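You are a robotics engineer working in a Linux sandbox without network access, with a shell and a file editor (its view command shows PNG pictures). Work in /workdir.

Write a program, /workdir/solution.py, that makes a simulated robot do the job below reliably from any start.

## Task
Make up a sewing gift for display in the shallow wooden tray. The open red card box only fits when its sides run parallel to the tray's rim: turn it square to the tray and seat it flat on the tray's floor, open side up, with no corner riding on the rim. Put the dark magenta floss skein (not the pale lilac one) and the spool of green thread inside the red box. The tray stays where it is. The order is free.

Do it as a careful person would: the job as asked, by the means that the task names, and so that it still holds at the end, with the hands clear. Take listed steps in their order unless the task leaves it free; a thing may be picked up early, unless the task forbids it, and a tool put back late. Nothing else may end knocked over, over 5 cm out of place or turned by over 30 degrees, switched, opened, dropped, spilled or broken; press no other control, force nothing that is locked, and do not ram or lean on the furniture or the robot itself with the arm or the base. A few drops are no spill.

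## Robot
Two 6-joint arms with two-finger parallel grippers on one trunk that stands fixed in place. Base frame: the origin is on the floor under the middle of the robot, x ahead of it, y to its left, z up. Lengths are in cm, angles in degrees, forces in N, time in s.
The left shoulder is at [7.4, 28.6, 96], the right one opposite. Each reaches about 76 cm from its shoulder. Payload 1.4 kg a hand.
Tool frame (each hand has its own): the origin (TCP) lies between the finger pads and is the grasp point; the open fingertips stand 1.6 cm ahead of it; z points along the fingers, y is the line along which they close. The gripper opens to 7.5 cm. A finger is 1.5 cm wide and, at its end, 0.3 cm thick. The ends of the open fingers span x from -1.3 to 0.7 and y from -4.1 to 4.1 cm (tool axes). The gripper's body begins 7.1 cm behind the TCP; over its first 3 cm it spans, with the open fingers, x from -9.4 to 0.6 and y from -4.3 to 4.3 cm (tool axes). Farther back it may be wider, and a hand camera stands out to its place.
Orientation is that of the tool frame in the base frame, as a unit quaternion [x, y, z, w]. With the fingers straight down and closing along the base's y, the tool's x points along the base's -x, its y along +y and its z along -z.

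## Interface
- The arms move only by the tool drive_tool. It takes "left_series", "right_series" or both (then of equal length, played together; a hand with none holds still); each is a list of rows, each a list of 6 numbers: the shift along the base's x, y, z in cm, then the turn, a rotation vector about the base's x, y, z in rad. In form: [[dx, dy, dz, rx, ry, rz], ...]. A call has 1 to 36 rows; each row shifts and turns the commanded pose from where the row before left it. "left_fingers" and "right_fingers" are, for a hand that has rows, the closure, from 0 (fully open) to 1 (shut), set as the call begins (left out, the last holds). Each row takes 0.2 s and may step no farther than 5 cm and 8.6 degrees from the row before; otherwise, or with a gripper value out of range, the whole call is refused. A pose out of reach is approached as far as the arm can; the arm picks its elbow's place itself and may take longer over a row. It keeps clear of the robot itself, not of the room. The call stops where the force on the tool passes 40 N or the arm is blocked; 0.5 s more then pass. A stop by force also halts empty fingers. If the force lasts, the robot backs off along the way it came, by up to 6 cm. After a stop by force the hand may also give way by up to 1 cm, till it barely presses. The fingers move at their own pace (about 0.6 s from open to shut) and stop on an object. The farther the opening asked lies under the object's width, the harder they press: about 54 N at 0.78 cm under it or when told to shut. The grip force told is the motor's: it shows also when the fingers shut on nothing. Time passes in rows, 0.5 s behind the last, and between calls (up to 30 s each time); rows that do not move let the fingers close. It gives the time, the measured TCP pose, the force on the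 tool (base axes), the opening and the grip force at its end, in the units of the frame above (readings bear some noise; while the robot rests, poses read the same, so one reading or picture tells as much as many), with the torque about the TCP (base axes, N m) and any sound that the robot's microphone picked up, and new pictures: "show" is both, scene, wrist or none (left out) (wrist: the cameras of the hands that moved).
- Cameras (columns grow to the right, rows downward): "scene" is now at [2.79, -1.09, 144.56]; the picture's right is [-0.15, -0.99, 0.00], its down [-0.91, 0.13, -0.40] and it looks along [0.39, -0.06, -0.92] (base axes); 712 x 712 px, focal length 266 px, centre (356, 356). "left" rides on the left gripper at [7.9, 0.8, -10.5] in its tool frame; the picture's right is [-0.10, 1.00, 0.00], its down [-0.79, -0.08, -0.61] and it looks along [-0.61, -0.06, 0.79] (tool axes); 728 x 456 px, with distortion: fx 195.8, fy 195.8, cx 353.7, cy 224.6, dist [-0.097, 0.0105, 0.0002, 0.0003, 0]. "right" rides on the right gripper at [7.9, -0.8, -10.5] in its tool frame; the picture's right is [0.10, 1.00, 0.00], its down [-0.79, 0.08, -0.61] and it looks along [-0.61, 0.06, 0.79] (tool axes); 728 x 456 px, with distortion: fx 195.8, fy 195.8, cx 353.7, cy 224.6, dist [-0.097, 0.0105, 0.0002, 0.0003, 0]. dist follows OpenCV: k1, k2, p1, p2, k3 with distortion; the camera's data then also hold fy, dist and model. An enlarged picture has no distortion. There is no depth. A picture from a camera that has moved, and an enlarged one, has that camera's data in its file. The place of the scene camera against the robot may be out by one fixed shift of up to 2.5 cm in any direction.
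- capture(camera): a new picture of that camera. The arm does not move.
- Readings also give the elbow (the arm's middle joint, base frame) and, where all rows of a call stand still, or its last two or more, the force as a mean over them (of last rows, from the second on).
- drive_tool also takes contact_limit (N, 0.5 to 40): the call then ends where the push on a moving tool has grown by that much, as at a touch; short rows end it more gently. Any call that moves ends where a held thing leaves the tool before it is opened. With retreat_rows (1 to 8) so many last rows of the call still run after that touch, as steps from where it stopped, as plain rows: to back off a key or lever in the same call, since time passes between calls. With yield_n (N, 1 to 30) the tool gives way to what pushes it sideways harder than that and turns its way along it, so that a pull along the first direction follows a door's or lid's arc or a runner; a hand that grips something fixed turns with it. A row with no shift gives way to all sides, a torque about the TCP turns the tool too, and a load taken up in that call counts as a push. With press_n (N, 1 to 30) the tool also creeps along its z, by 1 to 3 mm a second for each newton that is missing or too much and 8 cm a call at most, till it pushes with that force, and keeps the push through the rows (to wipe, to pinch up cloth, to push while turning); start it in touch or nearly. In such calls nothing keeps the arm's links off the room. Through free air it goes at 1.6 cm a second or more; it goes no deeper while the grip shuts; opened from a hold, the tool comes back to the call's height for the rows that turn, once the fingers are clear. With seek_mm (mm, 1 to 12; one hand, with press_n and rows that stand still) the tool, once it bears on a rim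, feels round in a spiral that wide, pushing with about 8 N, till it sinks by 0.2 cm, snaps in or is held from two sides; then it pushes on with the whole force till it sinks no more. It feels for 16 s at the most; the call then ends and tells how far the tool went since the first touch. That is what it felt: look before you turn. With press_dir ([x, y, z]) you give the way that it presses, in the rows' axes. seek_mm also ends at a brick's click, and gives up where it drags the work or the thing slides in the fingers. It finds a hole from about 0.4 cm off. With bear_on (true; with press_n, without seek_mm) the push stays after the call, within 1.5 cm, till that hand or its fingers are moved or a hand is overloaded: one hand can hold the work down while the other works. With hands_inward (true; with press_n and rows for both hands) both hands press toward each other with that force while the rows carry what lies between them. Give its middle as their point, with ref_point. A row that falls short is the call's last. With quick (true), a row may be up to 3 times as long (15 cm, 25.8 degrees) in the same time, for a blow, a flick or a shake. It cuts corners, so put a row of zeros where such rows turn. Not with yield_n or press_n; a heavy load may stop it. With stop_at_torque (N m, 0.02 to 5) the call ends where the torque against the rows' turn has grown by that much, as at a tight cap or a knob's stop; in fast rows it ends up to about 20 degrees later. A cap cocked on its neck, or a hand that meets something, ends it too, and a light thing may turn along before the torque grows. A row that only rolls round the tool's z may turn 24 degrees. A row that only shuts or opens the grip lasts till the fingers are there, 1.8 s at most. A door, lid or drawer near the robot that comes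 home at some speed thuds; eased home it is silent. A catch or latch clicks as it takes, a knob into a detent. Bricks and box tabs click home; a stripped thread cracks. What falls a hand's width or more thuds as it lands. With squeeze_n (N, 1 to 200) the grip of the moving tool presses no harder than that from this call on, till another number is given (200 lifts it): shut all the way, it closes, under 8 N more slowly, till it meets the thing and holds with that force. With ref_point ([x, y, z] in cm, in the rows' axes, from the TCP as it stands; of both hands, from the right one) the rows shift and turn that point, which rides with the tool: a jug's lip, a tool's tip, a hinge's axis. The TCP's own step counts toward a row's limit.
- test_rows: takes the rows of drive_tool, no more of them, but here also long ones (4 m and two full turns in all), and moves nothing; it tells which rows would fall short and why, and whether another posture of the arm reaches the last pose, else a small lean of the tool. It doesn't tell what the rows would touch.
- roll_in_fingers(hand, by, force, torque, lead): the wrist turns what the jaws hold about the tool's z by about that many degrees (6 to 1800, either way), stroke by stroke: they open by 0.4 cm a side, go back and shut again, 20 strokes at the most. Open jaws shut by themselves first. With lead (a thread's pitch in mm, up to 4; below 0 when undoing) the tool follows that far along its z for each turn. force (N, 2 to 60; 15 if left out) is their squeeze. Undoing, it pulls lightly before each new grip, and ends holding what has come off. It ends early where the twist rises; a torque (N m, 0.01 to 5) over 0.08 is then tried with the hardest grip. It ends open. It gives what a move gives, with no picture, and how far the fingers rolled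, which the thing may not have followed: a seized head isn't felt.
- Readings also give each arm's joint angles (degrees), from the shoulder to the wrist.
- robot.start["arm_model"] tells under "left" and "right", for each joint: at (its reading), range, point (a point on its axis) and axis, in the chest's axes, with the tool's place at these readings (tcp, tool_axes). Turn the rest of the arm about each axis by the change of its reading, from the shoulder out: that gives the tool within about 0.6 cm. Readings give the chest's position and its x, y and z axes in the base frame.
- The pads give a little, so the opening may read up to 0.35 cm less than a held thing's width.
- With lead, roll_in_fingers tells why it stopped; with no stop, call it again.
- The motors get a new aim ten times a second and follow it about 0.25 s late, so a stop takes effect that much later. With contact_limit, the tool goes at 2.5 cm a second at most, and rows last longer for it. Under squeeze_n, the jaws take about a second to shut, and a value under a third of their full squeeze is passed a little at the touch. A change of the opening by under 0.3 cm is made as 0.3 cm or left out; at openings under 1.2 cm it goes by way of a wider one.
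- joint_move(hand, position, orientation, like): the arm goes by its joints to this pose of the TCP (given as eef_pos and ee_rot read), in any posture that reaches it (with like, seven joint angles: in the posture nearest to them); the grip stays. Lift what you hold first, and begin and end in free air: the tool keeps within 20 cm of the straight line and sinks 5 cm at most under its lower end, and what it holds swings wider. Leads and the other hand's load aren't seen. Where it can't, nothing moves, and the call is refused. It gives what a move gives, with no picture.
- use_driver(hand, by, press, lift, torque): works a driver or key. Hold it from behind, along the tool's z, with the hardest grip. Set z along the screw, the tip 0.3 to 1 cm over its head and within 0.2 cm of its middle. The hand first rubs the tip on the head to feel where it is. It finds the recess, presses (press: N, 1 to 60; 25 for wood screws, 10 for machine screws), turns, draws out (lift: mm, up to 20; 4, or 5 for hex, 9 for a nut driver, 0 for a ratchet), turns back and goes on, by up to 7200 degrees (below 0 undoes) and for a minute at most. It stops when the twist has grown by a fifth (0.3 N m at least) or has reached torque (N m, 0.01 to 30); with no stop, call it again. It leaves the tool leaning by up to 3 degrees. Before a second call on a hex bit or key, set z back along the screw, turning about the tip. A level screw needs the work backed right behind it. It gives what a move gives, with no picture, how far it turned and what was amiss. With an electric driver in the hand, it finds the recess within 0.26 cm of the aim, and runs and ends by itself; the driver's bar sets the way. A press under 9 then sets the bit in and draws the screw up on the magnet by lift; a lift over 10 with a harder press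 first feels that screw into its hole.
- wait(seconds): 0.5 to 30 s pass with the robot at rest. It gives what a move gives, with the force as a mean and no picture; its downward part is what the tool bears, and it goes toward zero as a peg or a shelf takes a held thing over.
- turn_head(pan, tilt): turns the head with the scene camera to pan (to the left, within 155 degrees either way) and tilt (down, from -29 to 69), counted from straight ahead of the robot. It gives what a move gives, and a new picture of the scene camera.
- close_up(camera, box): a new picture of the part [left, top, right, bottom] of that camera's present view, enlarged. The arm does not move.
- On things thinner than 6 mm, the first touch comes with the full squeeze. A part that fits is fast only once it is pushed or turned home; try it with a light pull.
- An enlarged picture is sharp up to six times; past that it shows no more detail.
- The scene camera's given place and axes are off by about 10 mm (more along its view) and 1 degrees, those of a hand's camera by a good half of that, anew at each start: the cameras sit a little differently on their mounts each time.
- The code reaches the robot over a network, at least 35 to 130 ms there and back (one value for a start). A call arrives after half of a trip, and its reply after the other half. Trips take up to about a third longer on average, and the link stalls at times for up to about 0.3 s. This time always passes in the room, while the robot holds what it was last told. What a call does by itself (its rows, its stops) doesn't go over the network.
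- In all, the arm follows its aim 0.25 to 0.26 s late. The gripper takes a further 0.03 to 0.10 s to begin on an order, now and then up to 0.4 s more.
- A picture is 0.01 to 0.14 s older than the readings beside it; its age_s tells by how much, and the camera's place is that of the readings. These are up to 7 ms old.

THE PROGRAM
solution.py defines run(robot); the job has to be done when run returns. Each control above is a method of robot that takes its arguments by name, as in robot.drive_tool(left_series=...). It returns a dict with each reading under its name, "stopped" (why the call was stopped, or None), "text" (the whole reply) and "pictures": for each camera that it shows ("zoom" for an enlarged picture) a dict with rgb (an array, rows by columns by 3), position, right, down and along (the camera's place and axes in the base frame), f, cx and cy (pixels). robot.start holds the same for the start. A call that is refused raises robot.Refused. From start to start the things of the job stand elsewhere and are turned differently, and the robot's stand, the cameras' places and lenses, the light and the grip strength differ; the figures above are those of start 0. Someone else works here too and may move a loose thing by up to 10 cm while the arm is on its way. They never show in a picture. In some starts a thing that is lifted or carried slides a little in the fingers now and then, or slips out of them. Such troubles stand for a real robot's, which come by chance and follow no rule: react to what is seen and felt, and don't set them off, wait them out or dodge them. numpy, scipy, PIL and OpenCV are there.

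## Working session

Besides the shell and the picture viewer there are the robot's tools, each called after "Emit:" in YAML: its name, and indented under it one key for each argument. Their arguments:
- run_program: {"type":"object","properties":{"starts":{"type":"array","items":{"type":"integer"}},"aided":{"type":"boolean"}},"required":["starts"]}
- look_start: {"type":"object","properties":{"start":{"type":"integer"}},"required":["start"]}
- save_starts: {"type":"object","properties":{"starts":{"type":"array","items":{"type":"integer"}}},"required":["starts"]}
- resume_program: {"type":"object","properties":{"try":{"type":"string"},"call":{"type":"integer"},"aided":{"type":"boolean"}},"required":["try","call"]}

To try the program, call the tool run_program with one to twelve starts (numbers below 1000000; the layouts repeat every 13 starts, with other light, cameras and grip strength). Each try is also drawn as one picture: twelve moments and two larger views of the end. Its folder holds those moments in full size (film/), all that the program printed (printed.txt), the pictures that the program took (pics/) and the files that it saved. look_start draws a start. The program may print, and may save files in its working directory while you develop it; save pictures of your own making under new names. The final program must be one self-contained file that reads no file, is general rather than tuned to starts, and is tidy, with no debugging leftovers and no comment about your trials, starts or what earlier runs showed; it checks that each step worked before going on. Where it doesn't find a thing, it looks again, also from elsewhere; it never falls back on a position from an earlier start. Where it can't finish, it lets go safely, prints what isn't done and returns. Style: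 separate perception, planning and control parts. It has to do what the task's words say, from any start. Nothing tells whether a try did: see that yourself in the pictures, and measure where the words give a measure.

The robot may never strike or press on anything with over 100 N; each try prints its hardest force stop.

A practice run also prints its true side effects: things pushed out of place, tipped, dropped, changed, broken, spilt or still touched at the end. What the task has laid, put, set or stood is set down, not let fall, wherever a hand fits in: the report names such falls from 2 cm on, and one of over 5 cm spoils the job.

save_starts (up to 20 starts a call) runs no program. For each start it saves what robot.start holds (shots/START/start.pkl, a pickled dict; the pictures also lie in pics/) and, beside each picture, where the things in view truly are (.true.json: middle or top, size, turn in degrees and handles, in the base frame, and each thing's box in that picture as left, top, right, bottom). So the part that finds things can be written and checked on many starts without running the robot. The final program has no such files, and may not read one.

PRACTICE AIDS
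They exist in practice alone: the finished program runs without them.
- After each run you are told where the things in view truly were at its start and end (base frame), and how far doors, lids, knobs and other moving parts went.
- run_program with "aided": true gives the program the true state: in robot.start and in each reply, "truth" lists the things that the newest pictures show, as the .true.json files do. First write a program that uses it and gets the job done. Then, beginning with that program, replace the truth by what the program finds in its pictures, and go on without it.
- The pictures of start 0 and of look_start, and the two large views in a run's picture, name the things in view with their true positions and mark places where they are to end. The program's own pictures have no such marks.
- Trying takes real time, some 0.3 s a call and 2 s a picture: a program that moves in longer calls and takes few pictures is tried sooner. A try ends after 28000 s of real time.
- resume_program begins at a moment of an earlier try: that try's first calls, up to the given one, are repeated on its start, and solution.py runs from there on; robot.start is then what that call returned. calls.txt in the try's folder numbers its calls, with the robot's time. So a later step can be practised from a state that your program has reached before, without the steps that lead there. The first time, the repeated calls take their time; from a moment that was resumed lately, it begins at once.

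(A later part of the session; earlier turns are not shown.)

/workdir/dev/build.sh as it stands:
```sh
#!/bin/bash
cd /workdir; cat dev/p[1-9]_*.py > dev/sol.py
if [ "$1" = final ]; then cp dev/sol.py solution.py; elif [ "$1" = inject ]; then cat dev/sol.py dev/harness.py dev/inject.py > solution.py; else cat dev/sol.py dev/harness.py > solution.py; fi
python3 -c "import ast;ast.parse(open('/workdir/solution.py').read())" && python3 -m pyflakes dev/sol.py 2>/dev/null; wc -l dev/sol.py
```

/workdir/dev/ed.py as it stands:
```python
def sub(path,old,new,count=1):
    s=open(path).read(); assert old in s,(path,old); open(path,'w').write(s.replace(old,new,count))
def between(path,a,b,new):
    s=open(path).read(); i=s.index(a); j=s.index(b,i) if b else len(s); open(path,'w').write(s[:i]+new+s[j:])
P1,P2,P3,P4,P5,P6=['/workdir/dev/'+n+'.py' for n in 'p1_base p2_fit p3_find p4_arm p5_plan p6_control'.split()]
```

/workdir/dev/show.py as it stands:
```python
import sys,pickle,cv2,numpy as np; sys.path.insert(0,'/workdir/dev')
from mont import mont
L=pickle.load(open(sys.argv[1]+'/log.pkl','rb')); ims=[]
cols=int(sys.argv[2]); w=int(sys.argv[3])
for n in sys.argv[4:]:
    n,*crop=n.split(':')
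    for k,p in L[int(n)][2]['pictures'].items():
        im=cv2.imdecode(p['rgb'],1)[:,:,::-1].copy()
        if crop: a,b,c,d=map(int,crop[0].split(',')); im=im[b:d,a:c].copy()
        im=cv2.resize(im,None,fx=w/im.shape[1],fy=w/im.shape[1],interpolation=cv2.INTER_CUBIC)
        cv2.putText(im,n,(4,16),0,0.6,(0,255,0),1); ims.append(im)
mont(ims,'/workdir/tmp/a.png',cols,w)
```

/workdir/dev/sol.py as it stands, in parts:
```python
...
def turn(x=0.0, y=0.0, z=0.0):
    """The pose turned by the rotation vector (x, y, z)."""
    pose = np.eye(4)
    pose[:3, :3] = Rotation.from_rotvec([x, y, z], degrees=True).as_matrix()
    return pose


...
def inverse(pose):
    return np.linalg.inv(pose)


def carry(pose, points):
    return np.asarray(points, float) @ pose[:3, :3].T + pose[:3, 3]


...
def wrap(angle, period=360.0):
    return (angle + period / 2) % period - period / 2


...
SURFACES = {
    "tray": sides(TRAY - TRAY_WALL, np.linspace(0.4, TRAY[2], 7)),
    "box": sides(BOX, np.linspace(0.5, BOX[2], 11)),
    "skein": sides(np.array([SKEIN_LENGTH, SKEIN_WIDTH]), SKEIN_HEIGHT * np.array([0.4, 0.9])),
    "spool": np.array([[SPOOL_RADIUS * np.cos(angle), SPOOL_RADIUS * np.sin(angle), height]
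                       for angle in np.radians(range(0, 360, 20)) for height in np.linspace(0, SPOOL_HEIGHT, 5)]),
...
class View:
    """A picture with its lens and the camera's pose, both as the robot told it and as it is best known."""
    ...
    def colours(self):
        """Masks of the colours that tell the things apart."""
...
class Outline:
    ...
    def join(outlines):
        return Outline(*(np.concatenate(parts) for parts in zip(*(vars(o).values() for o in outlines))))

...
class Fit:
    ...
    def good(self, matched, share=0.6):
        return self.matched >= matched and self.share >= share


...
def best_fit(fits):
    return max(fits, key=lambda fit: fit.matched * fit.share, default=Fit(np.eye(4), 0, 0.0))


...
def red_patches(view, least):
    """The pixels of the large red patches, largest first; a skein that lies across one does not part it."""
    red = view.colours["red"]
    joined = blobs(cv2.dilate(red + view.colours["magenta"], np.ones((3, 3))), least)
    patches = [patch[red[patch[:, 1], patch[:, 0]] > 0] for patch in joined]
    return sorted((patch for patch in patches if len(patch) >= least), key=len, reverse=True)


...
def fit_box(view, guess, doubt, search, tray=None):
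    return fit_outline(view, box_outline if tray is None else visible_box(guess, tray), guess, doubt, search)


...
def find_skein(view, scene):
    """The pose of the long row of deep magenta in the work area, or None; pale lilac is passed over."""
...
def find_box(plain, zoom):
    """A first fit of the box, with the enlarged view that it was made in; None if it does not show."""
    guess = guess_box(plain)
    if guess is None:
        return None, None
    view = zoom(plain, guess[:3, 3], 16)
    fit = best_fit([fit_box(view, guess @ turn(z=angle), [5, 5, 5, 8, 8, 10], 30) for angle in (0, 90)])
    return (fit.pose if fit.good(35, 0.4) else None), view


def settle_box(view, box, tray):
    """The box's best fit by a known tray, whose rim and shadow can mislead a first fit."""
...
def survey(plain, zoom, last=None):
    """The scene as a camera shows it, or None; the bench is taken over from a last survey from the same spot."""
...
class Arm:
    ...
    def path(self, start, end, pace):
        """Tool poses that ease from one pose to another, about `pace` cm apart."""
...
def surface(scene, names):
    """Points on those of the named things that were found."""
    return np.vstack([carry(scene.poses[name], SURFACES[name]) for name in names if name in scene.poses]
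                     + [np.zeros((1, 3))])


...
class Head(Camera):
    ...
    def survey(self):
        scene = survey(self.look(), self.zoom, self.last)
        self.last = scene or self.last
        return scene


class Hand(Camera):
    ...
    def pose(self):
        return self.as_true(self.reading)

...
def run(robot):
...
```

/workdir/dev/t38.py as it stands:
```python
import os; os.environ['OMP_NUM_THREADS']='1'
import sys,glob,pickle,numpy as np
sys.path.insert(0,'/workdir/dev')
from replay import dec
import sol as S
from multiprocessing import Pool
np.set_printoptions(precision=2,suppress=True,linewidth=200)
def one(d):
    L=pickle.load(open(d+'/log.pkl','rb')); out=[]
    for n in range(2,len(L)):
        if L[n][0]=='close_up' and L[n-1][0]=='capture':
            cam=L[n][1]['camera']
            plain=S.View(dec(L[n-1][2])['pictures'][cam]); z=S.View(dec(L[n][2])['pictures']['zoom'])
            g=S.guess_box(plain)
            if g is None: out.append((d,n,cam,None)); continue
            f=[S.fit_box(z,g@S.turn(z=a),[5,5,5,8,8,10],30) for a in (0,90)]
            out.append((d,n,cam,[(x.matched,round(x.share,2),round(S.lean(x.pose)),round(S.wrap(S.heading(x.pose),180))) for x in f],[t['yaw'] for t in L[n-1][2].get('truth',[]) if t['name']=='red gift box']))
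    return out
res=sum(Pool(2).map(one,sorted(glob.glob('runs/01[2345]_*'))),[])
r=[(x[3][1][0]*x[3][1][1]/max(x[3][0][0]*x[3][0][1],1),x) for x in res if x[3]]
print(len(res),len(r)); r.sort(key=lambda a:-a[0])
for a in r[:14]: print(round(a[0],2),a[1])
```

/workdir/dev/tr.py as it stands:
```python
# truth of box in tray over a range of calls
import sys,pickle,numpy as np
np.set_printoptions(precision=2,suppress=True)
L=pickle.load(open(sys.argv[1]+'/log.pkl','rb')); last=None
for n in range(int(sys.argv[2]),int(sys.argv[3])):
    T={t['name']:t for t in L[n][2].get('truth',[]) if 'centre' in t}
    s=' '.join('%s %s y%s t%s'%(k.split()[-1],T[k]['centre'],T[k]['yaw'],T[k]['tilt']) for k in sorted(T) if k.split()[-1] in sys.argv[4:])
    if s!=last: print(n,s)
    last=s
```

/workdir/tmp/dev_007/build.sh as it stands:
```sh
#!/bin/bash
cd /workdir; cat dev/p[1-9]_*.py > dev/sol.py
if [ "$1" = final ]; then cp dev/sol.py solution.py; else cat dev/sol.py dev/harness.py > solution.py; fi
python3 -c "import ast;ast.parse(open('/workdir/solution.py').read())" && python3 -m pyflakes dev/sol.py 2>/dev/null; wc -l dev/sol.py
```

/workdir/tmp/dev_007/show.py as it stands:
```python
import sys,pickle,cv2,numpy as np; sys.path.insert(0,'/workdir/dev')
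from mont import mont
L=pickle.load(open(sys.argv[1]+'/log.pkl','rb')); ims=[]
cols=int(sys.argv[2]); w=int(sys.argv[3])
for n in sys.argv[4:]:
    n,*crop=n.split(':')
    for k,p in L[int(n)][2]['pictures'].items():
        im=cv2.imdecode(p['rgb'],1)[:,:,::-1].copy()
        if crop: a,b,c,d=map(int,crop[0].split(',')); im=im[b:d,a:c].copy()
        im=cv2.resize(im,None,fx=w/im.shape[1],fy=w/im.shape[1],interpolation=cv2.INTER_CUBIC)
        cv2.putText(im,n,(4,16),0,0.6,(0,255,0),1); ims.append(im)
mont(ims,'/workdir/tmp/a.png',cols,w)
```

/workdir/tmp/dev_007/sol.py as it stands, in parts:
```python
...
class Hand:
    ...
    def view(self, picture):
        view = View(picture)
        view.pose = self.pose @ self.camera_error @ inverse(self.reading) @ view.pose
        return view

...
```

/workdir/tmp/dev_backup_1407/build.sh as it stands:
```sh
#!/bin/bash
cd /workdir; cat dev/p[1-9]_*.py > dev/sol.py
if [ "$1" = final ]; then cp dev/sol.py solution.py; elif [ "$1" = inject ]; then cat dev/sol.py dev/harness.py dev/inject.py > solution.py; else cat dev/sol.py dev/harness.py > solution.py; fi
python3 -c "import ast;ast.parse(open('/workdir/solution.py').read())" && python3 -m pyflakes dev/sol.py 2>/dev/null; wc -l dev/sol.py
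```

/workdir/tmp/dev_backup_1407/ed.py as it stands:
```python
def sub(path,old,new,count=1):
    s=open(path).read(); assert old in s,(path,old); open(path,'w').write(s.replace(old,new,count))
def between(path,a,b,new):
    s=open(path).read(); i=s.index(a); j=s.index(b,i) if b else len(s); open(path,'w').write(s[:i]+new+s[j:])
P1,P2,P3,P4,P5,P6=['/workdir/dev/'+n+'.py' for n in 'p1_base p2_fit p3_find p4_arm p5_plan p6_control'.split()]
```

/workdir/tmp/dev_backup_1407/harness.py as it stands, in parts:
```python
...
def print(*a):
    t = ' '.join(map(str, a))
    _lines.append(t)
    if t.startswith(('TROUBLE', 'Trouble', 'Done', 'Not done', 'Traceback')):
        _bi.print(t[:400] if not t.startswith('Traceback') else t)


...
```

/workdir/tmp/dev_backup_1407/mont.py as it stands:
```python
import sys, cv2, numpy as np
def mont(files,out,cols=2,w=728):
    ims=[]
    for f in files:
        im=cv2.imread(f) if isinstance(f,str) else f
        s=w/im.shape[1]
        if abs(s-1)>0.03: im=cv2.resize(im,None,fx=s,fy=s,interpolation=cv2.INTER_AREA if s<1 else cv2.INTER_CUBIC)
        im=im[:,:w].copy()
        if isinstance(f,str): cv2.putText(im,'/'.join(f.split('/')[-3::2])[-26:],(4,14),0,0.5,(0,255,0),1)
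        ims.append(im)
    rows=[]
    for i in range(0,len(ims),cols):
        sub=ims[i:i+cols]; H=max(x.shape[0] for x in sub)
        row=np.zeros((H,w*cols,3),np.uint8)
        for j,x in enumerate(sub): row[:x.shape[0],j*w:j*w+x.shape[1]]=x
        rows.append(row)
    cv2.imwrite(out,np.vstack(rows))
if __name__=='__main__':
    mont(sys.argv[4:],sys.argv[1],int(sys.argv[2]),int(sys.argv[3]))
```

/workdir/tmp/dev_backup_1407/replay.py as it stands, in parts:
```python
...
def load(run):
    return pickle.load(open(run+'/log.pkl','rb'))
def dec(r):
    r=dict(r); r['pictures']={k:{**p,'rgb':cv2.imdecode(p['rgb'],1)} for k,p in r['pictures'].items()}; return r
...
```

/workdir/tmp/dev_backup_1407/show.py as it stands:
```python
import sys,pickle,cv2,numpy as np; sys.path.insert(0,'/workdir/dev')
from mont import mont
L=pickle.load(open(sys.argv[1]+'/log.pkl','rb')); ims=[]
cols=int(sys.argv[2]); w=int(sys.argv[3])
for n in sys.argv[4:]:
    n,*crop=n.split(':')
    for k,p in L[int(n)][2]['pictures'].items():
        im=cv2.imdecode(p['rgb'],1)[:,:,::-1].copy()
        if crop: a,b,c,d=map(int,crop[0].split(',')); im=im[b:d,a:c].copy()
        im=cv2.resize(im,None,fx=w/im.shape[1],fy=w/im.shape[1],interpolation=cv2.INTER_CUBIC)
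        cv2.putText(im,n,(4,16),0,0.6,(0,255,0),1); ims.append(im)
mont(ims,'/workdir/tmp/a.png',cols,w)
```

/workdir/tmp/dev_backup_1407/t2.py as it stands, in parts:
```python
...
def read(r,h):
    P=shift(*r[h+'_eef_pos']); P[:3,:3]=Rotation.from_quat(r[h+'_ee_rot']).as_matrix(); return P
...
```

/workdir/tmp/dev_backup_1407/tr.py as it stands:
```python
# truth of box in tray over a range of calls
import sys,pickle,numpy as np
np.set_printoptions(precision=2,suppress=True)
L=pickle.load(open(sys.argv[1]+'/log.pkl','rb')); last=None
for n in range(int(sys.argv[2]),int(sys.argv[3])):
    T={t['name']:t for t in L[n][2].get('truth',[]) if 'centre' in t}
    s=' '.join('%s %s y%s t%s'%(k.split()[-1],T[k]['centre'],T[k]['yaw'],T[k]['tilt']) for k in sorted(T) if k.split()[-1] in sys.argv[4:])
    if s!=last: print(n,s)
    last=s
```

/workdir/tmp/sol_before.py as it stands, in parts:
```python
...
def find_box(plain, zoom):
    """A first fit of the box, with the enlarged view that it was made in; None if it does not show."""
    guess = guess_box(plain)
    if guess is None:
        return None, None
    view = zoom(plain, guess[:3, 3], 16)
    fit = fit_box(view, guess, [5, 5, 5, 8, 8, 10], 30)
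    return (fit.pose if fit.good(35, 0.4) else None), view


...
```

```bash
cd /workdir && cat >> dev/t38.py <<'E'
wrong=[x for x in res if x[3] and x[4] and abs(S.wrap(x[3][1][3]-x[4][0],180))>20]
print('turned fit wrong:',len(wrong),'of',len(res))
for x in sorted(wrong,key=lambda x:-x[3][1][1])[:8]: print(x)
print('turned right:'); 
for x in res:
    if x[3] and x[4] and abs(S.wrap(x[3][1][3]-x[4][0],180))<=20: print(x)
print('first fit weakest:')
for x in sorted([x for x in res if x[3]],key=lambda x:x[3][0][1])[:8]: print(x)
E
sed -i 's/^for a in r\[:14\].*$//' dev/t38.py; python3 dev/t38.py
```

```text
412 412
turned fit wrong: 412 of 412
('runs/012_start59', 25, 'right', [(89, 0.99, 1, -30), (109, 0.83, 2, 60)], [-31.0, -31.0])
('runs/013_start66', 17, 'scene', [(166, 0.98, 1, 37), (141, 0.83, 3, -53)], [37.0, 37.0])
('runs/015_start83', 50, 'scene', [(164, 0.98, 1, 72), (140, 0.83, 3, -18)], [71.0, 71.0])
('runs/015_start85', 25, 'right', [(128, 1.0, 1, -31), (109, 0.83, 3, 60)], [-31.0, -31.0])
('runs/014_start74', 45, 'right', [(127, 0.99, 1, 22), (108, 0.82, 3, -68)], [-159.0, -159.0])
('runs/015_start79', 41, 'scene', [(166, 0.98, 1, 36), (140, 0.82, 4, -54)], [36.0, 36.0])
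('runs/015_start86', 25, 'right', [(154, 0.99, 1, -35), (126, 0.82, 2, 55)], [-34.0, -34.0])
('runs/014_start74', 25, 'right', [(121, 0.95, 2, 22), (107, 0.81, 2, -68)], [-159.0, -159.0])
turned right:
first fit weakest:
('runs/014_start78', 208, 'scene', [(51, 0.46, 9, -90), (80, 0.63, 17, -3)], [-90.0, -90.0])
('runs/014_start78', 155, 'scene', [(52, 0.47, 9, -90), (80, 0.63, 17, -3)], [-90.0, -90.0])
('runs/014_start78', 172, 'scene', [(53, 0.47, 9, -90), (80, 0.63, 17, -3)], [-90.0, -90.0])
('runs/014_start78', 136, 'scene', [(54, 0.48, 8, 89), (80, 0.63, 17, -3)], [-90.0, -90.0])
('runs/014_start78', 112, 'scene', [(56, 0.5, 9, -90), (80, 0.63, 17, -3)], [-90.0, -90.0])
('runs/014_start78', 190, 'scene', [(56, 0.5, 9, 89), (80, 0.63, 17, -3)], [-90.0, -90.0])
('runs/015_start78', 128, 'scene', [(56, 0.5, 7, 89), (77, 0.61, 7, -1)], [-90.0, -90.0])
('runs/015_start78', 159, 'scene', [(57, 0.51, 10, -90), (77, 0.61, 7, -1)], [-90.0, -90.0])
```

```bash
cd /workdir && cat > dev/t39.py <<'E'
import sys,pickle,numpy as np,cv2
sys.path.insert(0,'/workdir/dev')
from replay import *
import sol as S
L=load('runs/018_start95'); v=S.View(dec(L[159][2])['pictures']['scene'])
p=S.red_patches(v,400)[0]; im=v.rgb.astype(np.uint8).copy(); im2=im.copy(); im2[p[:,1],p[:,0]]=(0,255,255)
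a,b=p.min(0)-20,p.max(0)+20
cv2.imwrite('tmp/a.png',cv2.resize(np.hstack([im[a[1]:b[1],a[0]:b[0]],im2[a[1]:b[1],a[0]:b[0]]])[:,:,::-1],None,fx=5,fy=5,interpolation=cv2.INTER_NEAREST))
E
python3 dev/t39.py
```

```text
(no output)
```

View /workdir/tmp/a.png

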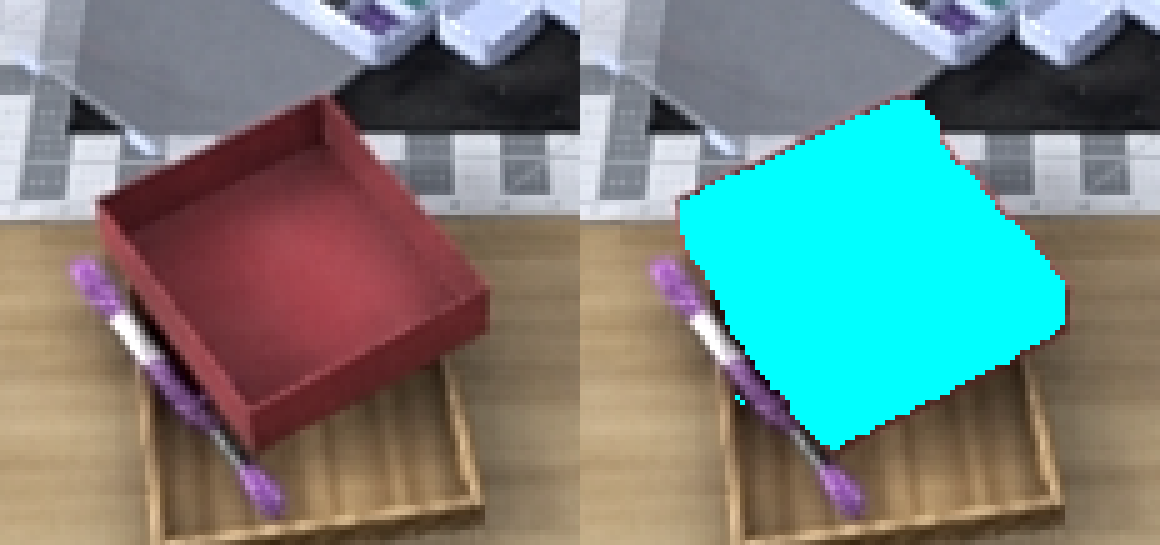

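```bash
cd /workdir && PYTHONPATH=dev python3 - <<'E'
from ed import *
sub(P3,'''    fit = best_fit([fit_box(view, guess @ turn(z=angle), [5, 5, 5, 8, 8, 10], 30) for angle in (0, 90)])
    return (fit.pose if fit.good(35, 0.4)''','''    fit = fit_box(view, guess, [5, 5, 5, 8, 8, 10], 30)
    return (fit.pose if fit.good(25, 0.25)''')
sub(P3,'''    red = view.colours["red"]
    joined''','''    red = cv2.morphologyEx(view.colours["red"], cv2.MORPH_OPEN, np.ones((3, 3)))
    joined''')
E
dev/build.sh; python3 dev/t37.py runs/018_start95 159 | sed -n '/----/,$p' | sed -n '3p;$p'; python3 dev/t38.py | grep -v "turned right" | tail -20; ls shots | wc -l; grep -l "survey" dev/t*.py
```

```text
1645 dev/sol.py
 fit 0 fit_box<find_box<find_box_and_tray 159 0.96 [59.58  5.68 77.77 -2.06  2.65 31.45] -> [58.84  5.66 78.61 -0.03  0.09 32.83]
{'tray': array([54.67,  5.52, 76.35,  0.  ,  0.  ,  9.28]), 'box': array([58.84,  5.66, 78.61, -0.03,  0.09, 32.83]), 'skein': array([  53.26,   11.21,   78.16,   16.1 ,    5.86, -139.23]), 'spool': array([39.25,  5.77, 76.33,  0.02, -0.49,  0.  ])} ['skein', 'box', 'spool']
412 412
turned fit wrong: 412 of 412
('runs/015_start79', 17, 'scene', [(168, 0.99, 1, 38), (142, 0.84, 4, -52)], [37.0, 37.0])
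('runs/012_start59', 25, 'right', [(89, 0.99, 1, -30), (109, 0.83, 2, 60)], [-31.0, -31.0])
('runs/013_start66', 17, 'scene', [(166, 0.98, 1, 37), (141, 0.83, 3, -53)], [37.0, 37.0])
('runs/014_start66', 17, 'scene', [(166, 0.98, 1, 37), (141, 0.83, 3, -53)], [37.0, 37.0])
('runs/014_start73', 45, 'right', [(127, 0.99, 2, -36), (109, 0.83, 2, 54)], [-35.0, -35.0])
('runs/014_start79', 17, 'scene', [(168, 0.99, 1, 38), (141, 0.83, 4, -52)], [37.0, 37.0])
('runs/015_start83', 50, 'scene', [(164, 0.98, 1, 72), (140, 0.83, 3, -18)], [71.0, 71.0])
('runs/015_start85', 25, 'right', [(128, 1.0, 1, -31), (109, 0.83, 3, 60)], [-31.0, -31.0])
first fit weakest:
('runs/014_start78', 208, 'scene', [(51, 0.46, 9, -90), (80, 0.63, 17, -3)], [-90.0, -90.0])
('runs/014_start78', 172, 'scene', [(53, 0.47, 9, -90), (80, 0.63, 17, -3)], [-90.0, -90.0])
('runs/014_start78', 112, 'scene', [(54, 0.49, 9, -90), (80, 0.63, 17, -3)], [-90.0, -90.0])
('runs/014_start78', 136, 'scene', [(55, 0.49, 8, 89), (80, 0.63, 17, -3)], [-90.0, -90.0])
('runs/014_start78', 155, 'scene', [(56, 0.5, 9, -90), (80, 0.63, 17, -3)], [-90.0, -90.0])
('runs/015_start78', 128, 'scene', [(56, 0.5, 7, 89), (77, 0.61, 7, -1)], [-90.0, -90.0])
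('runs/014_start78', 190, 'scene', [(57, 0.51, 9, -90), (80, 0.63, 17, -3)], [-90.0, -90.0])
('runs/015_start78', 105, 'scene', [(59, 0.52, 10, -90), (48, 0.44, 4, -1)], [-90.0, -90.0])
13
dev/t16.py
dev/t31.py
dev/t33.py
dev/t37.py
```

```bash
cd /workdir && awk 'length>120{print FILENAME":"FNR": "length}' dev/p[1-6]_*.py; python3 - <<'E'
import re,ast
s=open('/workdir/dev/sol.py').read(); t=ast.parse(s)
names=set()
for n in ast.walk(t):
    if isinstance(n,(ast.FunctionDef,ast.ClassDef)): names.add(n.name)
for n in t.body:
    if isinstance(n,ast.Assign):
        for x in ast.walk(n.targets[0]):
            if isinstance(x,ast.Name): names.add(x.id)
    if isinstance(n,(ast.Import,ast.ImportFrom)):
        for a in n.names: names.add(a.asname or a.name)
print([n for n in names if len(re.findall(r'\b'+n+r'\b',s))<2])
E
dev/build.sh inject; tail -1 solution.py
```

```text
dev/p5_plan.py:123: 121
dev/p5_plan.py:156: 122
dev/p6_control.py:362: 122
['__getitem__', 'moved']
1645 dev/sol.py
_NAMES, _PART = ['skein', 'skein', 'skein', 'skein'], (0.55, 0.85)
```

Emit:
run_program:
  starts: [87,95,96,94,82,66,89,91]
  aided: true

```text
start 87: the program ran to its end; ended at 298 s after 174 calls; force stops 0; side effects: none; picture: runs/019_start87/film.png
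truly, at the start (base frame, cm): red gift box middle [53.5, -33.2, 77.7], turned -159.0 degrees; floss tray top [51.5, 3.3, 76.3], turned -150.0 degrees; magenta floss skein middle [65.7, 29.7, 76.7], turned 69.0 degrees; red gift box top [53.5, -33.2, 76.1], turned -159.0 degrees; thread spool middle [54.7, -14.0, 78.1], turned 36.0 degrees; floss tray middle [51.5, 3.3, 77.1], turned -150.0 degrees
truly, at the end (base frame, cm): red gift box middle [52.0, 3.4, 78.1], turned -150.0 degrees; floss tray top [51.5, 3.2, 76.3], turned -150.0 degrees; magenta floss skein middle [57.6, 13.2, 77.9], turned -58.0 degrees; red gift box top [52.0, 3.4, 76.5], turned -150.0 degrees; thread spool middle [47.1, 3.8, 78.7], turned 36.0 degrees
truly, parts that move: cut bead organiser lid turns from 0 (shut) to 180 (open) degrees: 180 at the start, 180 to 180 on the way, 180 at the end; seed bead organiser lid turns from 0 (shut) to 180 (open) degrees: 180 at the start, 180 to 180 on the way, 180 at the end; light box power button slides from 0 (shut) to 2 (open) mm: -0 at the start, -0 to -0 on the way, -0 at the end; small hoop thumbscrew turns from 0 (shut) to 1440 (open) degrees: 0 at the start, 0 to 0 on the way, 0 at the end; lint roller drum turns from 0 (shut) to 360 (open) degrees: -0 at the start, -0 to -0 on the way, -0 at the end
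inject {'name': np.str_('skein'), 'part': 0.656693085392445}
Trouble with the skein: the left hand was stopped: the held thing left the tool. Looking again.
Trouble with the skein: the skein is no longer where it was. Looking again.
Trouble with the skein: the skein is no longer where it was. Looking again.
Trouble with the skein: the skein is no longer where it was. Looking again.
Trouble with the skein: the skein is no longer where it was. Looking again.
Not done: the magenta skein is not in the box.

start 95: the program ran to its end; ended at 313 s after 177 calls; force stops 0; side effects: none; picture: runs/019_start95/film.png
truly, at the start (base frame, cm): red gift box middle [47.6, -22.4, 77.7], turned 40.0 degrees; floss tray top [55.8, 3.6, 76.3], turned 1.0 degrees; magenta floss skein middle [47.7, 29.4, 76.7], turned -112.0 degrees; red gift box top [47.6, -22.4, 76.1], turned 40.0 degrees; thread spool middle [40.7, 6.0, 78.1], turned -21.0 degrees; floss tray middle [55.8, 3.6, 77.1], turned 1.0 degrees; order card middle [44.5, -72.5, 76.0], turned -93.0 degrees
truly, at the end (base frame, cm): red gift box middle [56.6, 4.0, 78.1], turned -179.0 degrees; floss tray top [55.8, 3.6, 76.3], turned 1.0 degrees; magenta floss skein middle [56.4, 4.2, 76.7], turned 177.0 degrees; red gift box top [56.6, 4.0, 76.5], turned -179.0 degrees; thread spool middle [52.7, 6.8, 78.7], turned -20.0 degrees; order card middle [44.5, -72.5, 76.0], turned -93.0 degrees
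truly, parts that move: seed bead organiser lid turns from 0 (shut) to 180 (open) degrees: 180 at the start, 180 to 180 on the way, 180 at the end; cut bead organiser lid turns from 0 (shut) to 180 (open) degrees: 180 at the start, 180 to 180 on the way, 180 at the end; spray bottle trigger turns from 0 (shut) to 20 (open) degrees: -0 at the start, -0 to -0 on the way, -0 at the end
inject {'name': np.str_('skein'), 'part': 0.6774911989041845}
Trouble with the skein: the left hand was stopped: the held thing left the tool. Looking again.
Done: the box is seated in the tray, with the skein and the spool in it.

start 96: the program ran to its end; ended at 304 s after 179 calls; force stops 0; side effects: none; picture: runs/019_start96/film.png
truly, at the start (base frame, cm): red gift box middle [47.0, -30.6, 77.7], turned 23.0 degrees; floss tray top [52.8, 4.2, 76.3], turned -92.0 degrees; magenta floss skein middle [54.0, 36.7, 76.7], turned 58.0 degrees; red gift box top [47.0, -30.6, 76.1], turned 23.0 degrees; thread spool middle [36.3, -17.2, 78.1], turned 79.0 degrees; floss tray middle [52.8, 4.2, 77.1], turned -92.0 degrees; order card middle [39.5, -77.5, 76.0], turned -93.0 degrees
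truly, at the end (base frame, cm): red gift box middle [53.1, 4.5, 78.1], turned 89.0 degrees; floss tray top [52.8, 4.2, 76.3], turned -92.0 degrees; magenta floss skein middle [54.0, 5.1, 76.7], turned -96.0 degrees; red gift box top [53.1, 4.5, 76.5], turned 89.0 degrees; thread spool middle [50.8, 2.3, 78.7], turned 78.0 degrees; order card middle [39.5, -77.5, 76.0], turned -93.0 degrees
truly, parts that move: seed bead organiser lid turns from 0 (shut) to 180 (open) degrees: 180 at the start, 180 to 180 on the way, 180 at the end; lint roller drum turns from 0 (shut) to 360 (open) degrees: -0 at the start, -0 to -0 on the way, -0 at the end; cut bead organiser lid turns from 0 (shut) to 180 (open) degrees: 180 at the start, 180 to 180 on the way, 180 at the end; spray bottle trigger turns from 0 (shut) to 20 (open) degrees: -0 at the start, -0 to -0 on the way, -0 at the end; light box power button slides from 0 (shut) to 2 (open) mm: -0 at the start, -0 to -0 on the way, -0 at the end
inject {'name': np.str_('skein'), 'part': 0.7146750370527103}
Trouble with the skein: the left hand was stopped: the held thing left the tool. Looking again.
Done: the box is seated in the tray, with the skein and the spool in it.

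start 94: the program ran to its end; ended at 308 s after 181 calls; force stops 0; side effects: none; picture: runs/019_start94/film.png
truly, at the start (base frame, cm): red gift box middle [48.7, -31.4, 77.7], turned 99.0 degrees; floss tray top [58.5, -1.0, 76.3], turned -90.0 degrees; magenta floss skein middle [57.9, 26.4, 76.7], turned -160.0 degrees; red gift box top [48.7, -31.4, 76.1], turned 99.0 degrees; thread spool middle [50.7, -16.5, 78.1], turned 141.0 degrees; floss tray middle [58.5, -1.0, 77.1], turned -90.0 degrees
truly, at the end (base frame, cm): red gift box middle [59.1, -0.9, 78.1], turned 90.0 degrees; floss tray top [58.7, -1.1, 76.3], turned -90.0 degrees; magenta floss skein middle [60.5, -1.4, 77.2], turned 169.0 degrees; red gift box top [59.1, -0.9, 76.5], turned 90.0 degrees; thread spool middle [56.9, -4.3, 78.7], turned 143.0 degrees
truly, parts that move: cut bead organiser lid turns from 0 (shut) to 180 (open) degrees: 180 at the start, 180 to 180 on the way, 180 at the end; seed bead organiser lid turns from 0 (shut) to 180 (open) degrees: 180 at the start, 180 to 180 on the way, 180 at the end; light box power button slides from 0 (shut) to 2 (open) mm: -0 at the start, -0 to -0 on the way, -0 at the end; lint roller drum turns from 0 (shut) to 360 (open) degrees: -0 at the start, -0 to -0 on the way, -0 at the end
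inject {'name': np.str_('skein'), 'part': 0.662125527624876}
Trouble with the skein: the left hand was stopped: the held thing left the tool. Looking again.
Trouble with the spool: the spool does not show where it was. Looking again.
Done: the box is seated in the tray, with the skein and the spool in it.

start 82: the program ran to its end; ended at 298 s after 172 calls; force stops 0; side effects: none; picture: runs/019_start82/film.png
truly, at the start (base frame, cm): red gift box middle [47.6, -22.4, 77.7], turned 40.0 degrees; floss tray top [55.8, 3.6, 76.3], turned 1.0 degrees; magenta floss skein middle [47.7, 29.4, 76.7], turned -112.0 degrees; red gift box top [47.6, -22.4, 76.1], turned 40.0 degrees; thread spool middle [40.7, 6.0, 78.1], turned -21.0 degrees; floss tray middle [55.8, 3.6, 77.1], turned 1.0 degrees; order card middle [44.5, -72.5, 76.0], turned -93.0 degrees
truly, at the end (base frame, cm): red gift box middle [56.8, 3.5, 78.1], turned 179.0 degrees; floss tray top [55.8, 3.6, 76.3], turned 1.0 degrees; magenta floss skein middle [56.9, 3.0, 77.2], turned -176.0 degrees; red gift box top [56.8, 3.5, 76.5], turned 179.0 degrees; thread spool middle [52.7, 1.8, 78.7], turned -22.0 degrees; order card middle [44.5, -72.5, 76.0], turned -93.0 degrees; brown gift box lid middle [57.5, -73.0, 79.0], turned -90.0 degrees
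truly, parts that move: seed bead organiser lid turns from 0 (shut) to 180 (open) degrees: 180 at the start, 180 to 180 on the way, 180 at the end; cut bead organiser lid turns from 0 (shut) to 180 (open) degrees: 180 at the start, 180 to 180 on the way, 180 at the end; spray bottle trigger turns from 0 (shut) to 20 (open) degrees: -0 at the start, -0 to -0 on the way, -0 at the end
inject {'name': np.str_('skein'), 'part': 0.7578207011705324}
Trouble with the skein: the left hand was stopped: the held thing left the tool. Looking again.
Done: the box is seated in the tray, with the skein and the spool in it.

start 66: the program ran to its end; ended at 314 s after 176 calls; force stops 0; side effects: none; picture: runs/019_start66/film.png
truly, at the start (base frame, cm): red gift box middle [44.7, -31.4, 77.7], turned 37.0 degrees; floss tray top [44.7, 11.1, 76.3], turned -110.0 degrees; magenta floss skein middle [45.4, 36.4, 76.7], turned 28.0 degrees; red gift box top [44.7, -31.4, 76.1], turned 37.0 degrees; thread spool middle [47.8, -17.9, 78.1], turned 27.0 degrees; floss tray middle [44.7, 11.1, 77.1], turned -110.0 degrees; order card middle [39.5, -77.5, 76.0], turned -93.0 degrees
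truly, at the end (base frame, cm): red gift box middle [44.0, 11.8, 78.1], turned 69.0 degrees; floss tray top [44.3, 11.2, 76.3], turned -111.0 degrees; magenta floss skein middle [43.5, 12.3, 77.2], turned 76.0 degrees; red gift box top [44.0, 11.8, 76.5], turned 69.0 degrees; thread spool middle [44.6, 7.4, 78.7], turned 20.0 degrees; floss tray middle [44.3, 11.2, 77.1], turned -111.0 degrees; order card middle [39.5, -77.5, 76.0], turned -93.0 degrees
truly, parts that move: seed bead organiser lid turns from 0 (shut) to 180 (open) degrees: 180 at the start, 180 to 180 on the way, 180 at the end; lint roller drum turns from 0 (shut) to 360 (open) degrees: -0 at the start, -0 to -0 on the way, -0 at the end; cut bead organiser lid turns from 0 (shut) to 180 (open) degrees: 180 at the start, 180 to 180 on the way, 180 at the end; spray bottle trigger turns from 0 (shut) to 20 (open) degrees: -0 at the start, -0 to -0 on the way, -0 at the end; small hoop thumbscrew turns from 0 (shut) to 1440 (open) degrees: 0 at the start, 0 to 0 on the way, 0 at the end; light box power button slides from 0 (shut) to 2 (open) mm: -0 at the start, -0 to -0 on the way, -0 at the end
inject {'name': np.str_('skein'), 'part': 0.7677925514597559}
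Trouble with the skein: the left hand was stopped: the held thing left the tool. Looking again.
Done: the box is seated in the tray, with the skein and the spool in it.

start 89: the program ran to its end; ended at 276 s after 157 calls; force stops 0; side effects: none; picture: runs/019_start89/film.png
truly, at the start (base frame, cm): red gift box middle [51.4, -33.3, 77.7], turned -82.0 degrees; floss tray top [53.5, 4.0, 76.3], turned -90.0 degrees; magenta floss skein middle [46.1, 27.9, 76.7], turned -173.0 degrees; red gift box top [51.4, -33.3, 76.1], turned -82.0 degrees; thread spool middle [41.5, 9.2, 78.1], turned -92.0 degrees; floss tray middle [53.5, 4.0, 77.1], turned -90.0 degrees; order card middle [39.5, -77.5, 76.0], turned -93.0 degrees
truly, at the end (base frame, cm): red gift box middle [53.4, 4.2, 78.1], turned -90.0 degrees; magenta floss skein middle [54.5, 4.7, 77.4], turned 147.0 degrees; thread spool middle [49.5, 4.4, 78.7], turned -92.0 degrees; order card middle [39.5, -77.5, 76.0], turned -93.0 degrees
truly, parts that move: seed bead organiser lid turns from 0 (shut) to 180 (open) degrees: 180 at the start, 180 to 180 on the way, 180 at the end; lint roller drum turns from 0 (shut) to 360 (open) degrees: -0 at the start, -0 to -0 on the way, -0 at the end; cut bead organiser lid turns from 0 (shut) to 180 (open) degrees: 180 at the start, 180 to 180 on the way, 180 at the end; spray bottle trigger turns from 0 (shut) to 20 (open) degrees: -0 at the start, -0 to -0 on the way, -0 at the end; light box power button slides from 0 (shut) to 2 (open) mm: -0 at the start, -0 to -0 on the way, -0 at the end; small hoop thumbscrew turns from 0 (shut) to 1440 (open) degrees: 0 at the start, 0 to 0 on the way, 0 at the end
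inject {'name': np.str_('skein'), 'part': 0.5807168254299292}
Trouble with the skein: the left hand was stopped: the held thing left the tool. Looking again.
Done: the box is seated in the tray, with the skein and the spool in it.

start 91: the program ran to its end; ended at 266 s after 160 calls; force stops 0; side effects: magenta floss skein was let fall 4 cm into its place; picture: runs/019_start91/film.png
truly, at the start (base frame, cm): red gift box middle [45.9, -28.7, 77.7], turned -78.0 degrees; floss tray top [53.5, -1.0, 76.3], turned -90.0 degrees; magenta floss skein middle [48.7, 22.9, 76.7], turned 6.0 degrees; red gift box top [45.9, -28.7, 76.1], turned -78.0 degrees; thread spool middle [42.7, -16.0, 78.1], turned 58.0 degrees; floss tray middle [53.5, -1.0, 77.1], turned -90.0 degrees
truly, at the end (base frame, cm): red gift box middle [53.7, -0.7, 78.1], turned -90.0 degrees; floss tray top [53.5, -1.0, 76.3], turned -90.0 degrees; magenta floss skein middle [54.7, -0.8, 77.2], turned -6.0 degrees; red gift box top [53.7, -0.7, 76.5], turned -90.0 degrees; thread spool middle [50.8, -4.0, 78.7], turned 57.0 degrees
truly, parts that move: seed bead organiser lid turns from 0 (shut) to 180 (open) degrees: 180 at the start, 180 to 180 on the way, 180 at the end; lint roller drum turns from 0 (shut) to 360 (open) degrees: -0 at the start, -0 to -0 on the way, -0 at the end; cut bead organiser lid turns from 0 (shut) to 180 (open) degrees: 180 at the start, 180 to 180 on the way, 180 at the end; light box power button slides from 0 (shut) to 2 (open) mm: -0 at the start, -0 to -0 on the way, -0 at the end; small hoop thumbscrew turns from 0 (shut) to 1440 (open) degrees: 0 at the start, 0 to 0 on the way, 0 at the end
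inject {'name': np.str_('skein'), 'part': 0.7955795621405966}
Trouble with the skein: the left hand was stopped: the held thing left the tool. Looking again.
Done: the box is seated in the tray, with the skein and the spool in it.
```

```bash
cd /workdir && awk 'index($0,"#103 "){p=1} p' runs/019_start87/trace.txt | grep -v close_up | cut -c1-220 | head -42; python3 dev/tr.py runs/019_start87 100 150 skein | cut -c1-150 | head; python3 dev/show.py runs/019_start87 2 728 105 111 113 108
```

```text
      #103 t179 l d[ 17.61 -36.54  -0.27] r[8.8 9.1 5.6] -> [47.59  6.67 98.74] F[-4.6  3.9 -2.4] w7.45 
      #104 capture left
errors left [-1.47  0.37  0.07] [-0.02  2.05 -4.38] cam [-0.31 -0.52 -0.76]
plan skein left 8.0 [ -0.55   0.23   1.29  -3.   154.48 -13.52]
      #106 t184 l d[ 10.88   7.39 -13.03] r[-10.    0.8  11.6] -> [58.25 13.98 85.69] F[-7.7  2.4 -0.5] w3.74 
      #107 capture left
      #108 t185 l d[0.   0.   2.73] r[ 0. -0.  0.] -> [58.48 13.98 88.38] F[-0.2 -0.2 -1.9] w3.74 
      #109 t189 l d[-28.48  29.02   9.62] r[  2.6 -10.9 -15.4] -> [29.94 42.97 98.2 ] F[ 0.2 -2.5 -2.2] w7.45 
Trouble with the skein: the skein is no longer where it was. Looking again.
      #110 capture scene
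scene 76.50 tray[49.96  3.42 76.5   0.    0.   29.86] box[50.24  3.62 77.04  0.01  0.05 30.03] skein[ 57.44  14.02  76.5    0.     0.   -20.08] spool[ 53.17 -13.85  76.48  -0.32  -0.22   0.  ] ['skein', 'spool']
plan skein left 8.1 [ -0.55   0.23   1.29  -3.   154.48 -13.52]
      #113 t196 l d[ 17.22 -37.01   0.62] r[9.6 8.8 5.4] -> [47.11  6.15 98.89] F[-5.4  4.  -2.1] w7.45 
      #114 capture left
errors left [-1.42  0.37  0.06] [ 0.1   2.12 -4.37] cam [-0.31 -0.52 -0.76]
plan skein left 8.1 [ -0.55   0.23   1.29  -3.   154.48 -13.52]
      #116 t201 l d[ 11.31   7.91 -13.17] r[-10.5  -0.4  11.2] -> [58.6  14.03 85.57] F[ 4.9 -1.9  1.2] w3.74 
      #117 capture left
      #118 t202 l d[0.   0.   2.86] r[ 0. -0.  0.] -> [58.54 14.03 88.29] F[-3.4  0.6 -3.3] w3.74 
      #119 t206 l d[-28.54  28.97   9.71] r[  2.3 -10.8 -15.3] -> [29.92 43.18 98.5 ] F[-0.6 -1.5 -1. ] w7.45 
Trouble with the skein: the skein is no longer where it was. Looking again.
      #120 capture scene
scene 76.50 tray[49.96  3.42 76.5   0.    0.   29.9 ] box[50.23  3.62 77.05  0.02  0.06 30.03] skein[ 57.35  14.05  76.5    0.     0.   -20.26] spool[ 53.14 -13.84  76.47  -0.28  -0.3    0.  ] ['skein', 'spool']
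plan skein left 9.4 [ -0.55   0.23   1.29  -3.   154.48 -13.52]
      #123 t213 l d[ 17.18 -37.22   0.34] r[9.6 8.9 5.6] -> [47.26  6.09 98.83] F[-5.4  3.5 -2.7] w7.45 
      #124 capture left
errors left [-1.44  0.4   0.05] [ 0.03  2.03 -4.38] cam [-0.31 -0.52 -0.76]
plan skein left 9.4 [ -0.55   0.23   1.29  -3.   154.48 -13.52]
      #126 t218 l d[ 11.09   7.96 -13.1 ] r[-10.1   0.   11.1] -> [58.05 14.11 85.86] F[-4.8  1.5  0.6] w3.74 
      #127 capture left
      #128 t220 l d[0.   0.   2.58] r[ 0. -0.  0.] -> [58.32 14.04 88.52] F[-3.1 -0.3 -0.9] w3.74 
      #129 t224 l d[-28.32  28.96   9.48] r[  2.4 -10.5 -15.3] -> [29.76 42.94 97.84] F[-0.3 -1.9 -2.6] w7.45 
Trouble with the skein: the skein is no longer where it was. Looking again.
      #130 capture scene
scene 76.50 tray[49.95  3.42 76.5   0.    0.   29.9 ] box[50.26  3.56 76.9  -0.48  0.59 29.86] skein[ 57.44  14.03  76.5    0.     0.   -20.15] spool[ 53.17 -13.85  76.47  -0.31  -0.21   0.  ] ['skein', 'spool']
plan skein left 7.9 [ -0.55   0.23   1.29  -3.   154.48 -13.52]
      #133 t231 l d[ 17.39 -37.06   0.86] r[9.7 8.2 5.4] -> [47.43  6.24 98.83] F[-5.5  3.4 -3.1] w7.45 
      #134 capture left
errors left [-1.25  0.57 -0.06] [ 0.79  2.15 -4.48] cam [-0.31 -0.52 -0.76]
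plan skein left 7.9 [ -0.55   0.23   1.29  -3.   154.48 -13.52]
      #136 t235 l d[ 10.81   7.63 -12.98] r[-9.9  0.  11.7] -> [57.84 13.86 85.51] F[-12.6   2.3   0.2] w3.74 
      #137 capture left
100 skein [57.6, 13.2, 77.9] y-58.0 t161
106 skein [94.0, 27.0, 76.3] y-90.0 t0 skein [57.6, 13.2, 77.9] y-58.0 t161 skein [90.0, 27.0, 76.3] y-90.0 t0
109 skein [57.6, 13.2, 77.9] y-58.0 t161
116 skein [94.0, 27.0, 76.3] y-90.0 t0 skein [57.6, 13.2, 77.9] y-58.0 t161 skein [90.0, 27.0, 76.3] y-90.0 t0
119 skein [57.6, 13.2, 77.9] y-58.0 t161
126 skein [94.0, 27.0, 76.3] y-90.0 t0 skein [57.6, 13.2, 77.9] y-58.0 t161 skein [90.0, 27.0, 76.3] y-90.0 t0
129 skein [57.6, 13.2, 77.9] y-58.0 t161
136 skein [94.0, 27.0, 76.3] y-90.0 t0 skein [57.6, 13.2, 77.9] y-58.0 t161 skein [90.0, 27.0, 76.3] y-90.0 t0
139 skein [57.6, 13.2, 77.9] y-58.0 t161
146 skein [92.8, -12.5, 77.3] y-91.0 t5 skein [57.6, 13.2, 77.9] y-58.0 t161
```

View /workdir/tmp/a.png

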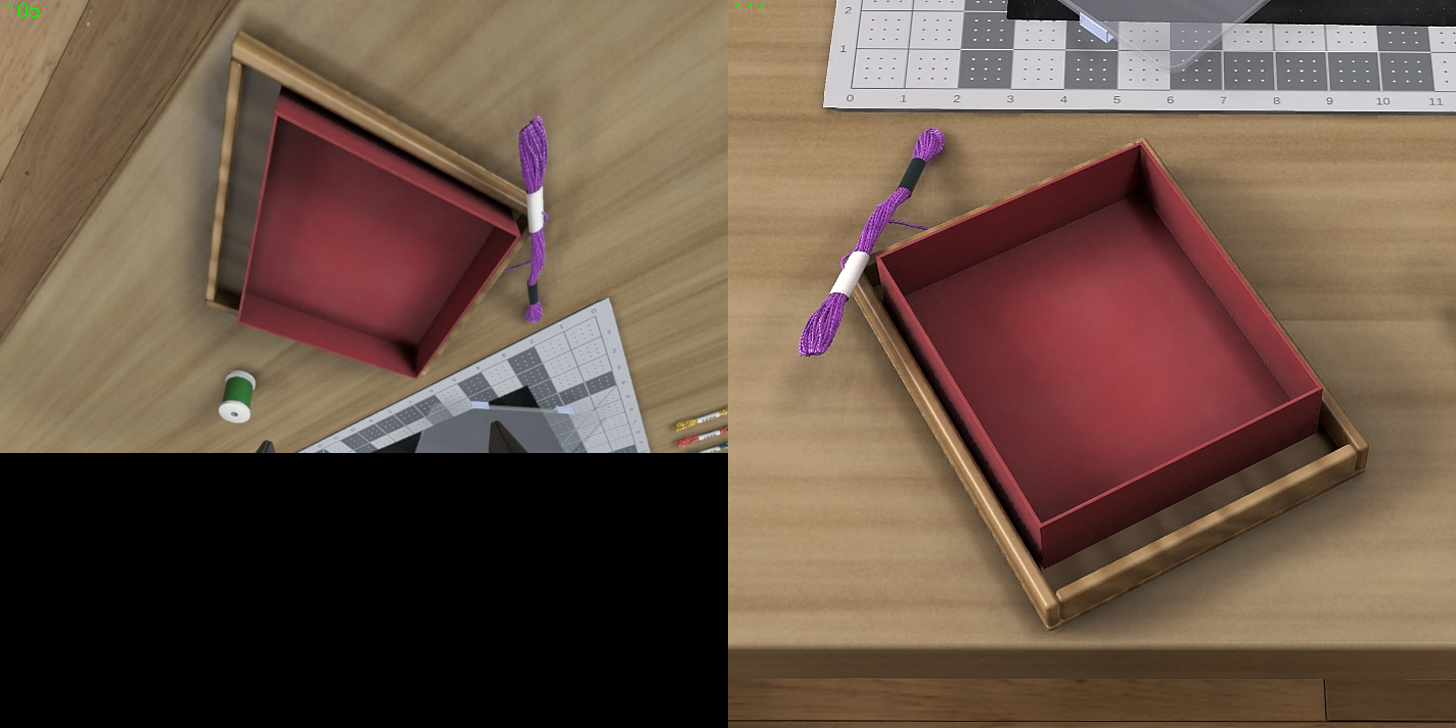

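```bash
cd /workdir && cat > dev/t40.py <<'E'
import os; os.environ['OMP_NUM_THREADS']='1'
import sys,pickle,glob,re,numpy as np
sys.path.insert(0,'/workdir/dev')
from replay import *
import sol as S
from scipy.spatial import cKDTree
from multiprocessing import Pool
def go(run):
    L=load(run); out=[]
    def zoomer(n):
        k=[n]
        def zoom(plain,point,reach):
            k[0]+=1; v=S.View(dec(L[k[0]][2])['pictures']['zoom']); v.pose=plain.pose@S.inverse(plain.told)@v.told; return v
        return zoom
    def surv(n,last):
        return S.survey(S.View(dec(L[n][2])['pictures']['scene']),zoomer(n),last)
    caps=[n for n,l in enumerate(L) if l[0]=='capture' and l[1]['camera']=='scene']
    lines=[l for l in open(run+'/trace.txt') if l.startswith('scene ')]
    first=surv(caps[0],None)
    for n,l in zip(caps,lines):
        if "['skein'" not in l: continue
        t=[t for t in L[n][2]['truth'] if t['name']=='magenta floss skein'][0]
        s=surv(n,first)
        if s is None or 'skein' not in s.poses: continue
        p0=s.poses['skein']; gap=cKDTree(S.surface(s,['tray','box'])[:,:2]).query(S.carry(p0,S.SURFACES['skein'])[:,:2])[0].min()
        m=next(m for m in range(n+1,len(L)) if L[m][0]=='capture')
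        v=S.View(dec(L[m][2])['pictures'][L[m][1]['camera']]); seen,z=S.find_box(v,zoomer(m)); box=s.poses['box']
        seen=seen@S.turn(z=180*(seen[:3,0]@box[:3,0]<0)); f=S.settle_box(z,seen,seen@S.inverse(box)@s.poses['tray'])
        v.pose=box@S.inverse(f.pose)@v.pose
        p=S.find_skein(v,s)
        ends=lambda p: (S.carry(p,[[-8,0,0],[8,0,0]])[:,2]-s.bench).round(1)
        out.append('%s %d gap %.1f one %s two %s true z %.1f'%(run[5:],n,gap,ends(p0),None if p is None else ends(p),t['centre'][2]))
        if len(out)>=2: break
    return out
print('\n'.join(sum(Pool(2).map(go,sorted(glob.glob('runs/01[12]_*'))+['runs/019_start87']),[])))
E
python3 dev/t40.py
```

```text
011_start40 97 gap 14.4 one [-0. -0.] two [-0. -0.] true z 76.7
011_start41 73 gap 22.5 one [-0. -0.] two None true z 76.7
011_start42 69 gap 14.7 one [0. 0.] two None true z 76.7
011_start43 76 gap 16.3 one [0. 0.] two None true z 76.7
011_start44 71 gap 20.7 one [-0. -0.] two None true z 76.7
011_start45 68 gap 19.4 one [0. 0.] two [0. 0.] true z 76.7
011_start46 72 gap 13.7 one [-0. -0.] two None true z 76.7
011_start47 73 gap 15.7 one [-0. -0.] two None true z 76.7
011_start48 75 gap 12.4 one [0. 0.] two [0. 0.] true z 76.7
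011_start49 72 gap 13.8 one [0. 0.] two None true z 76.7
011_start50 71 gap 9.7 one [-0. -0.] two None true z 76.7
011_start51 71 gap 11.9 one [-0. -0.] two None true z 76.7
012_start52 66 gap 9.3 one [0. 0.] two None true z 76.7
012_start53 69 gap 14.3 one [0. 0.] two None true z 76.7
012_start53 82 gap 11.3 one [0. 0.] two [0. 0.] true z 76.7
012_start54 71 gap 22.4 one [-0. -0.] two None true z 76.7
012_start55 73 gap 14.6 one [0. 0.] two None true z 76.7
012_start56 71 gap 16.3 one [-0. -0.] two None true z 76.7
012_start57 71 gap 20.8 one [-0. -0.] two None true z 76.7
012_start57 87 gap 21.4 one [-0. -0.] two None true z 76.7
012_start58 69 gap 19.3 one [-0. -0.] two [-0. -0.] true z 76.7
012_start59 71 gap 13.7 one [0. 0.] two None true z 76.7
012_start60 78 gap 15.6 one [-0. -0.] two None true z 76.7
012_start61 70 gap 12.4 one [-0. -0.] two [-0. -0.] true z 76.7
012_start62 91 gap 13.8 one [-0. -0.] two None true z 76.7
012_start63 73 gap 9.7 one [-0. -0.] two None true z 76.7
019_start87 68 gap 12.4 one [-0. -0.] two [-0. -0.] true z 76.7
019_start87 100 gap 0.4 one [-0. -0.] two [-0. -0.] true z 77.9
```

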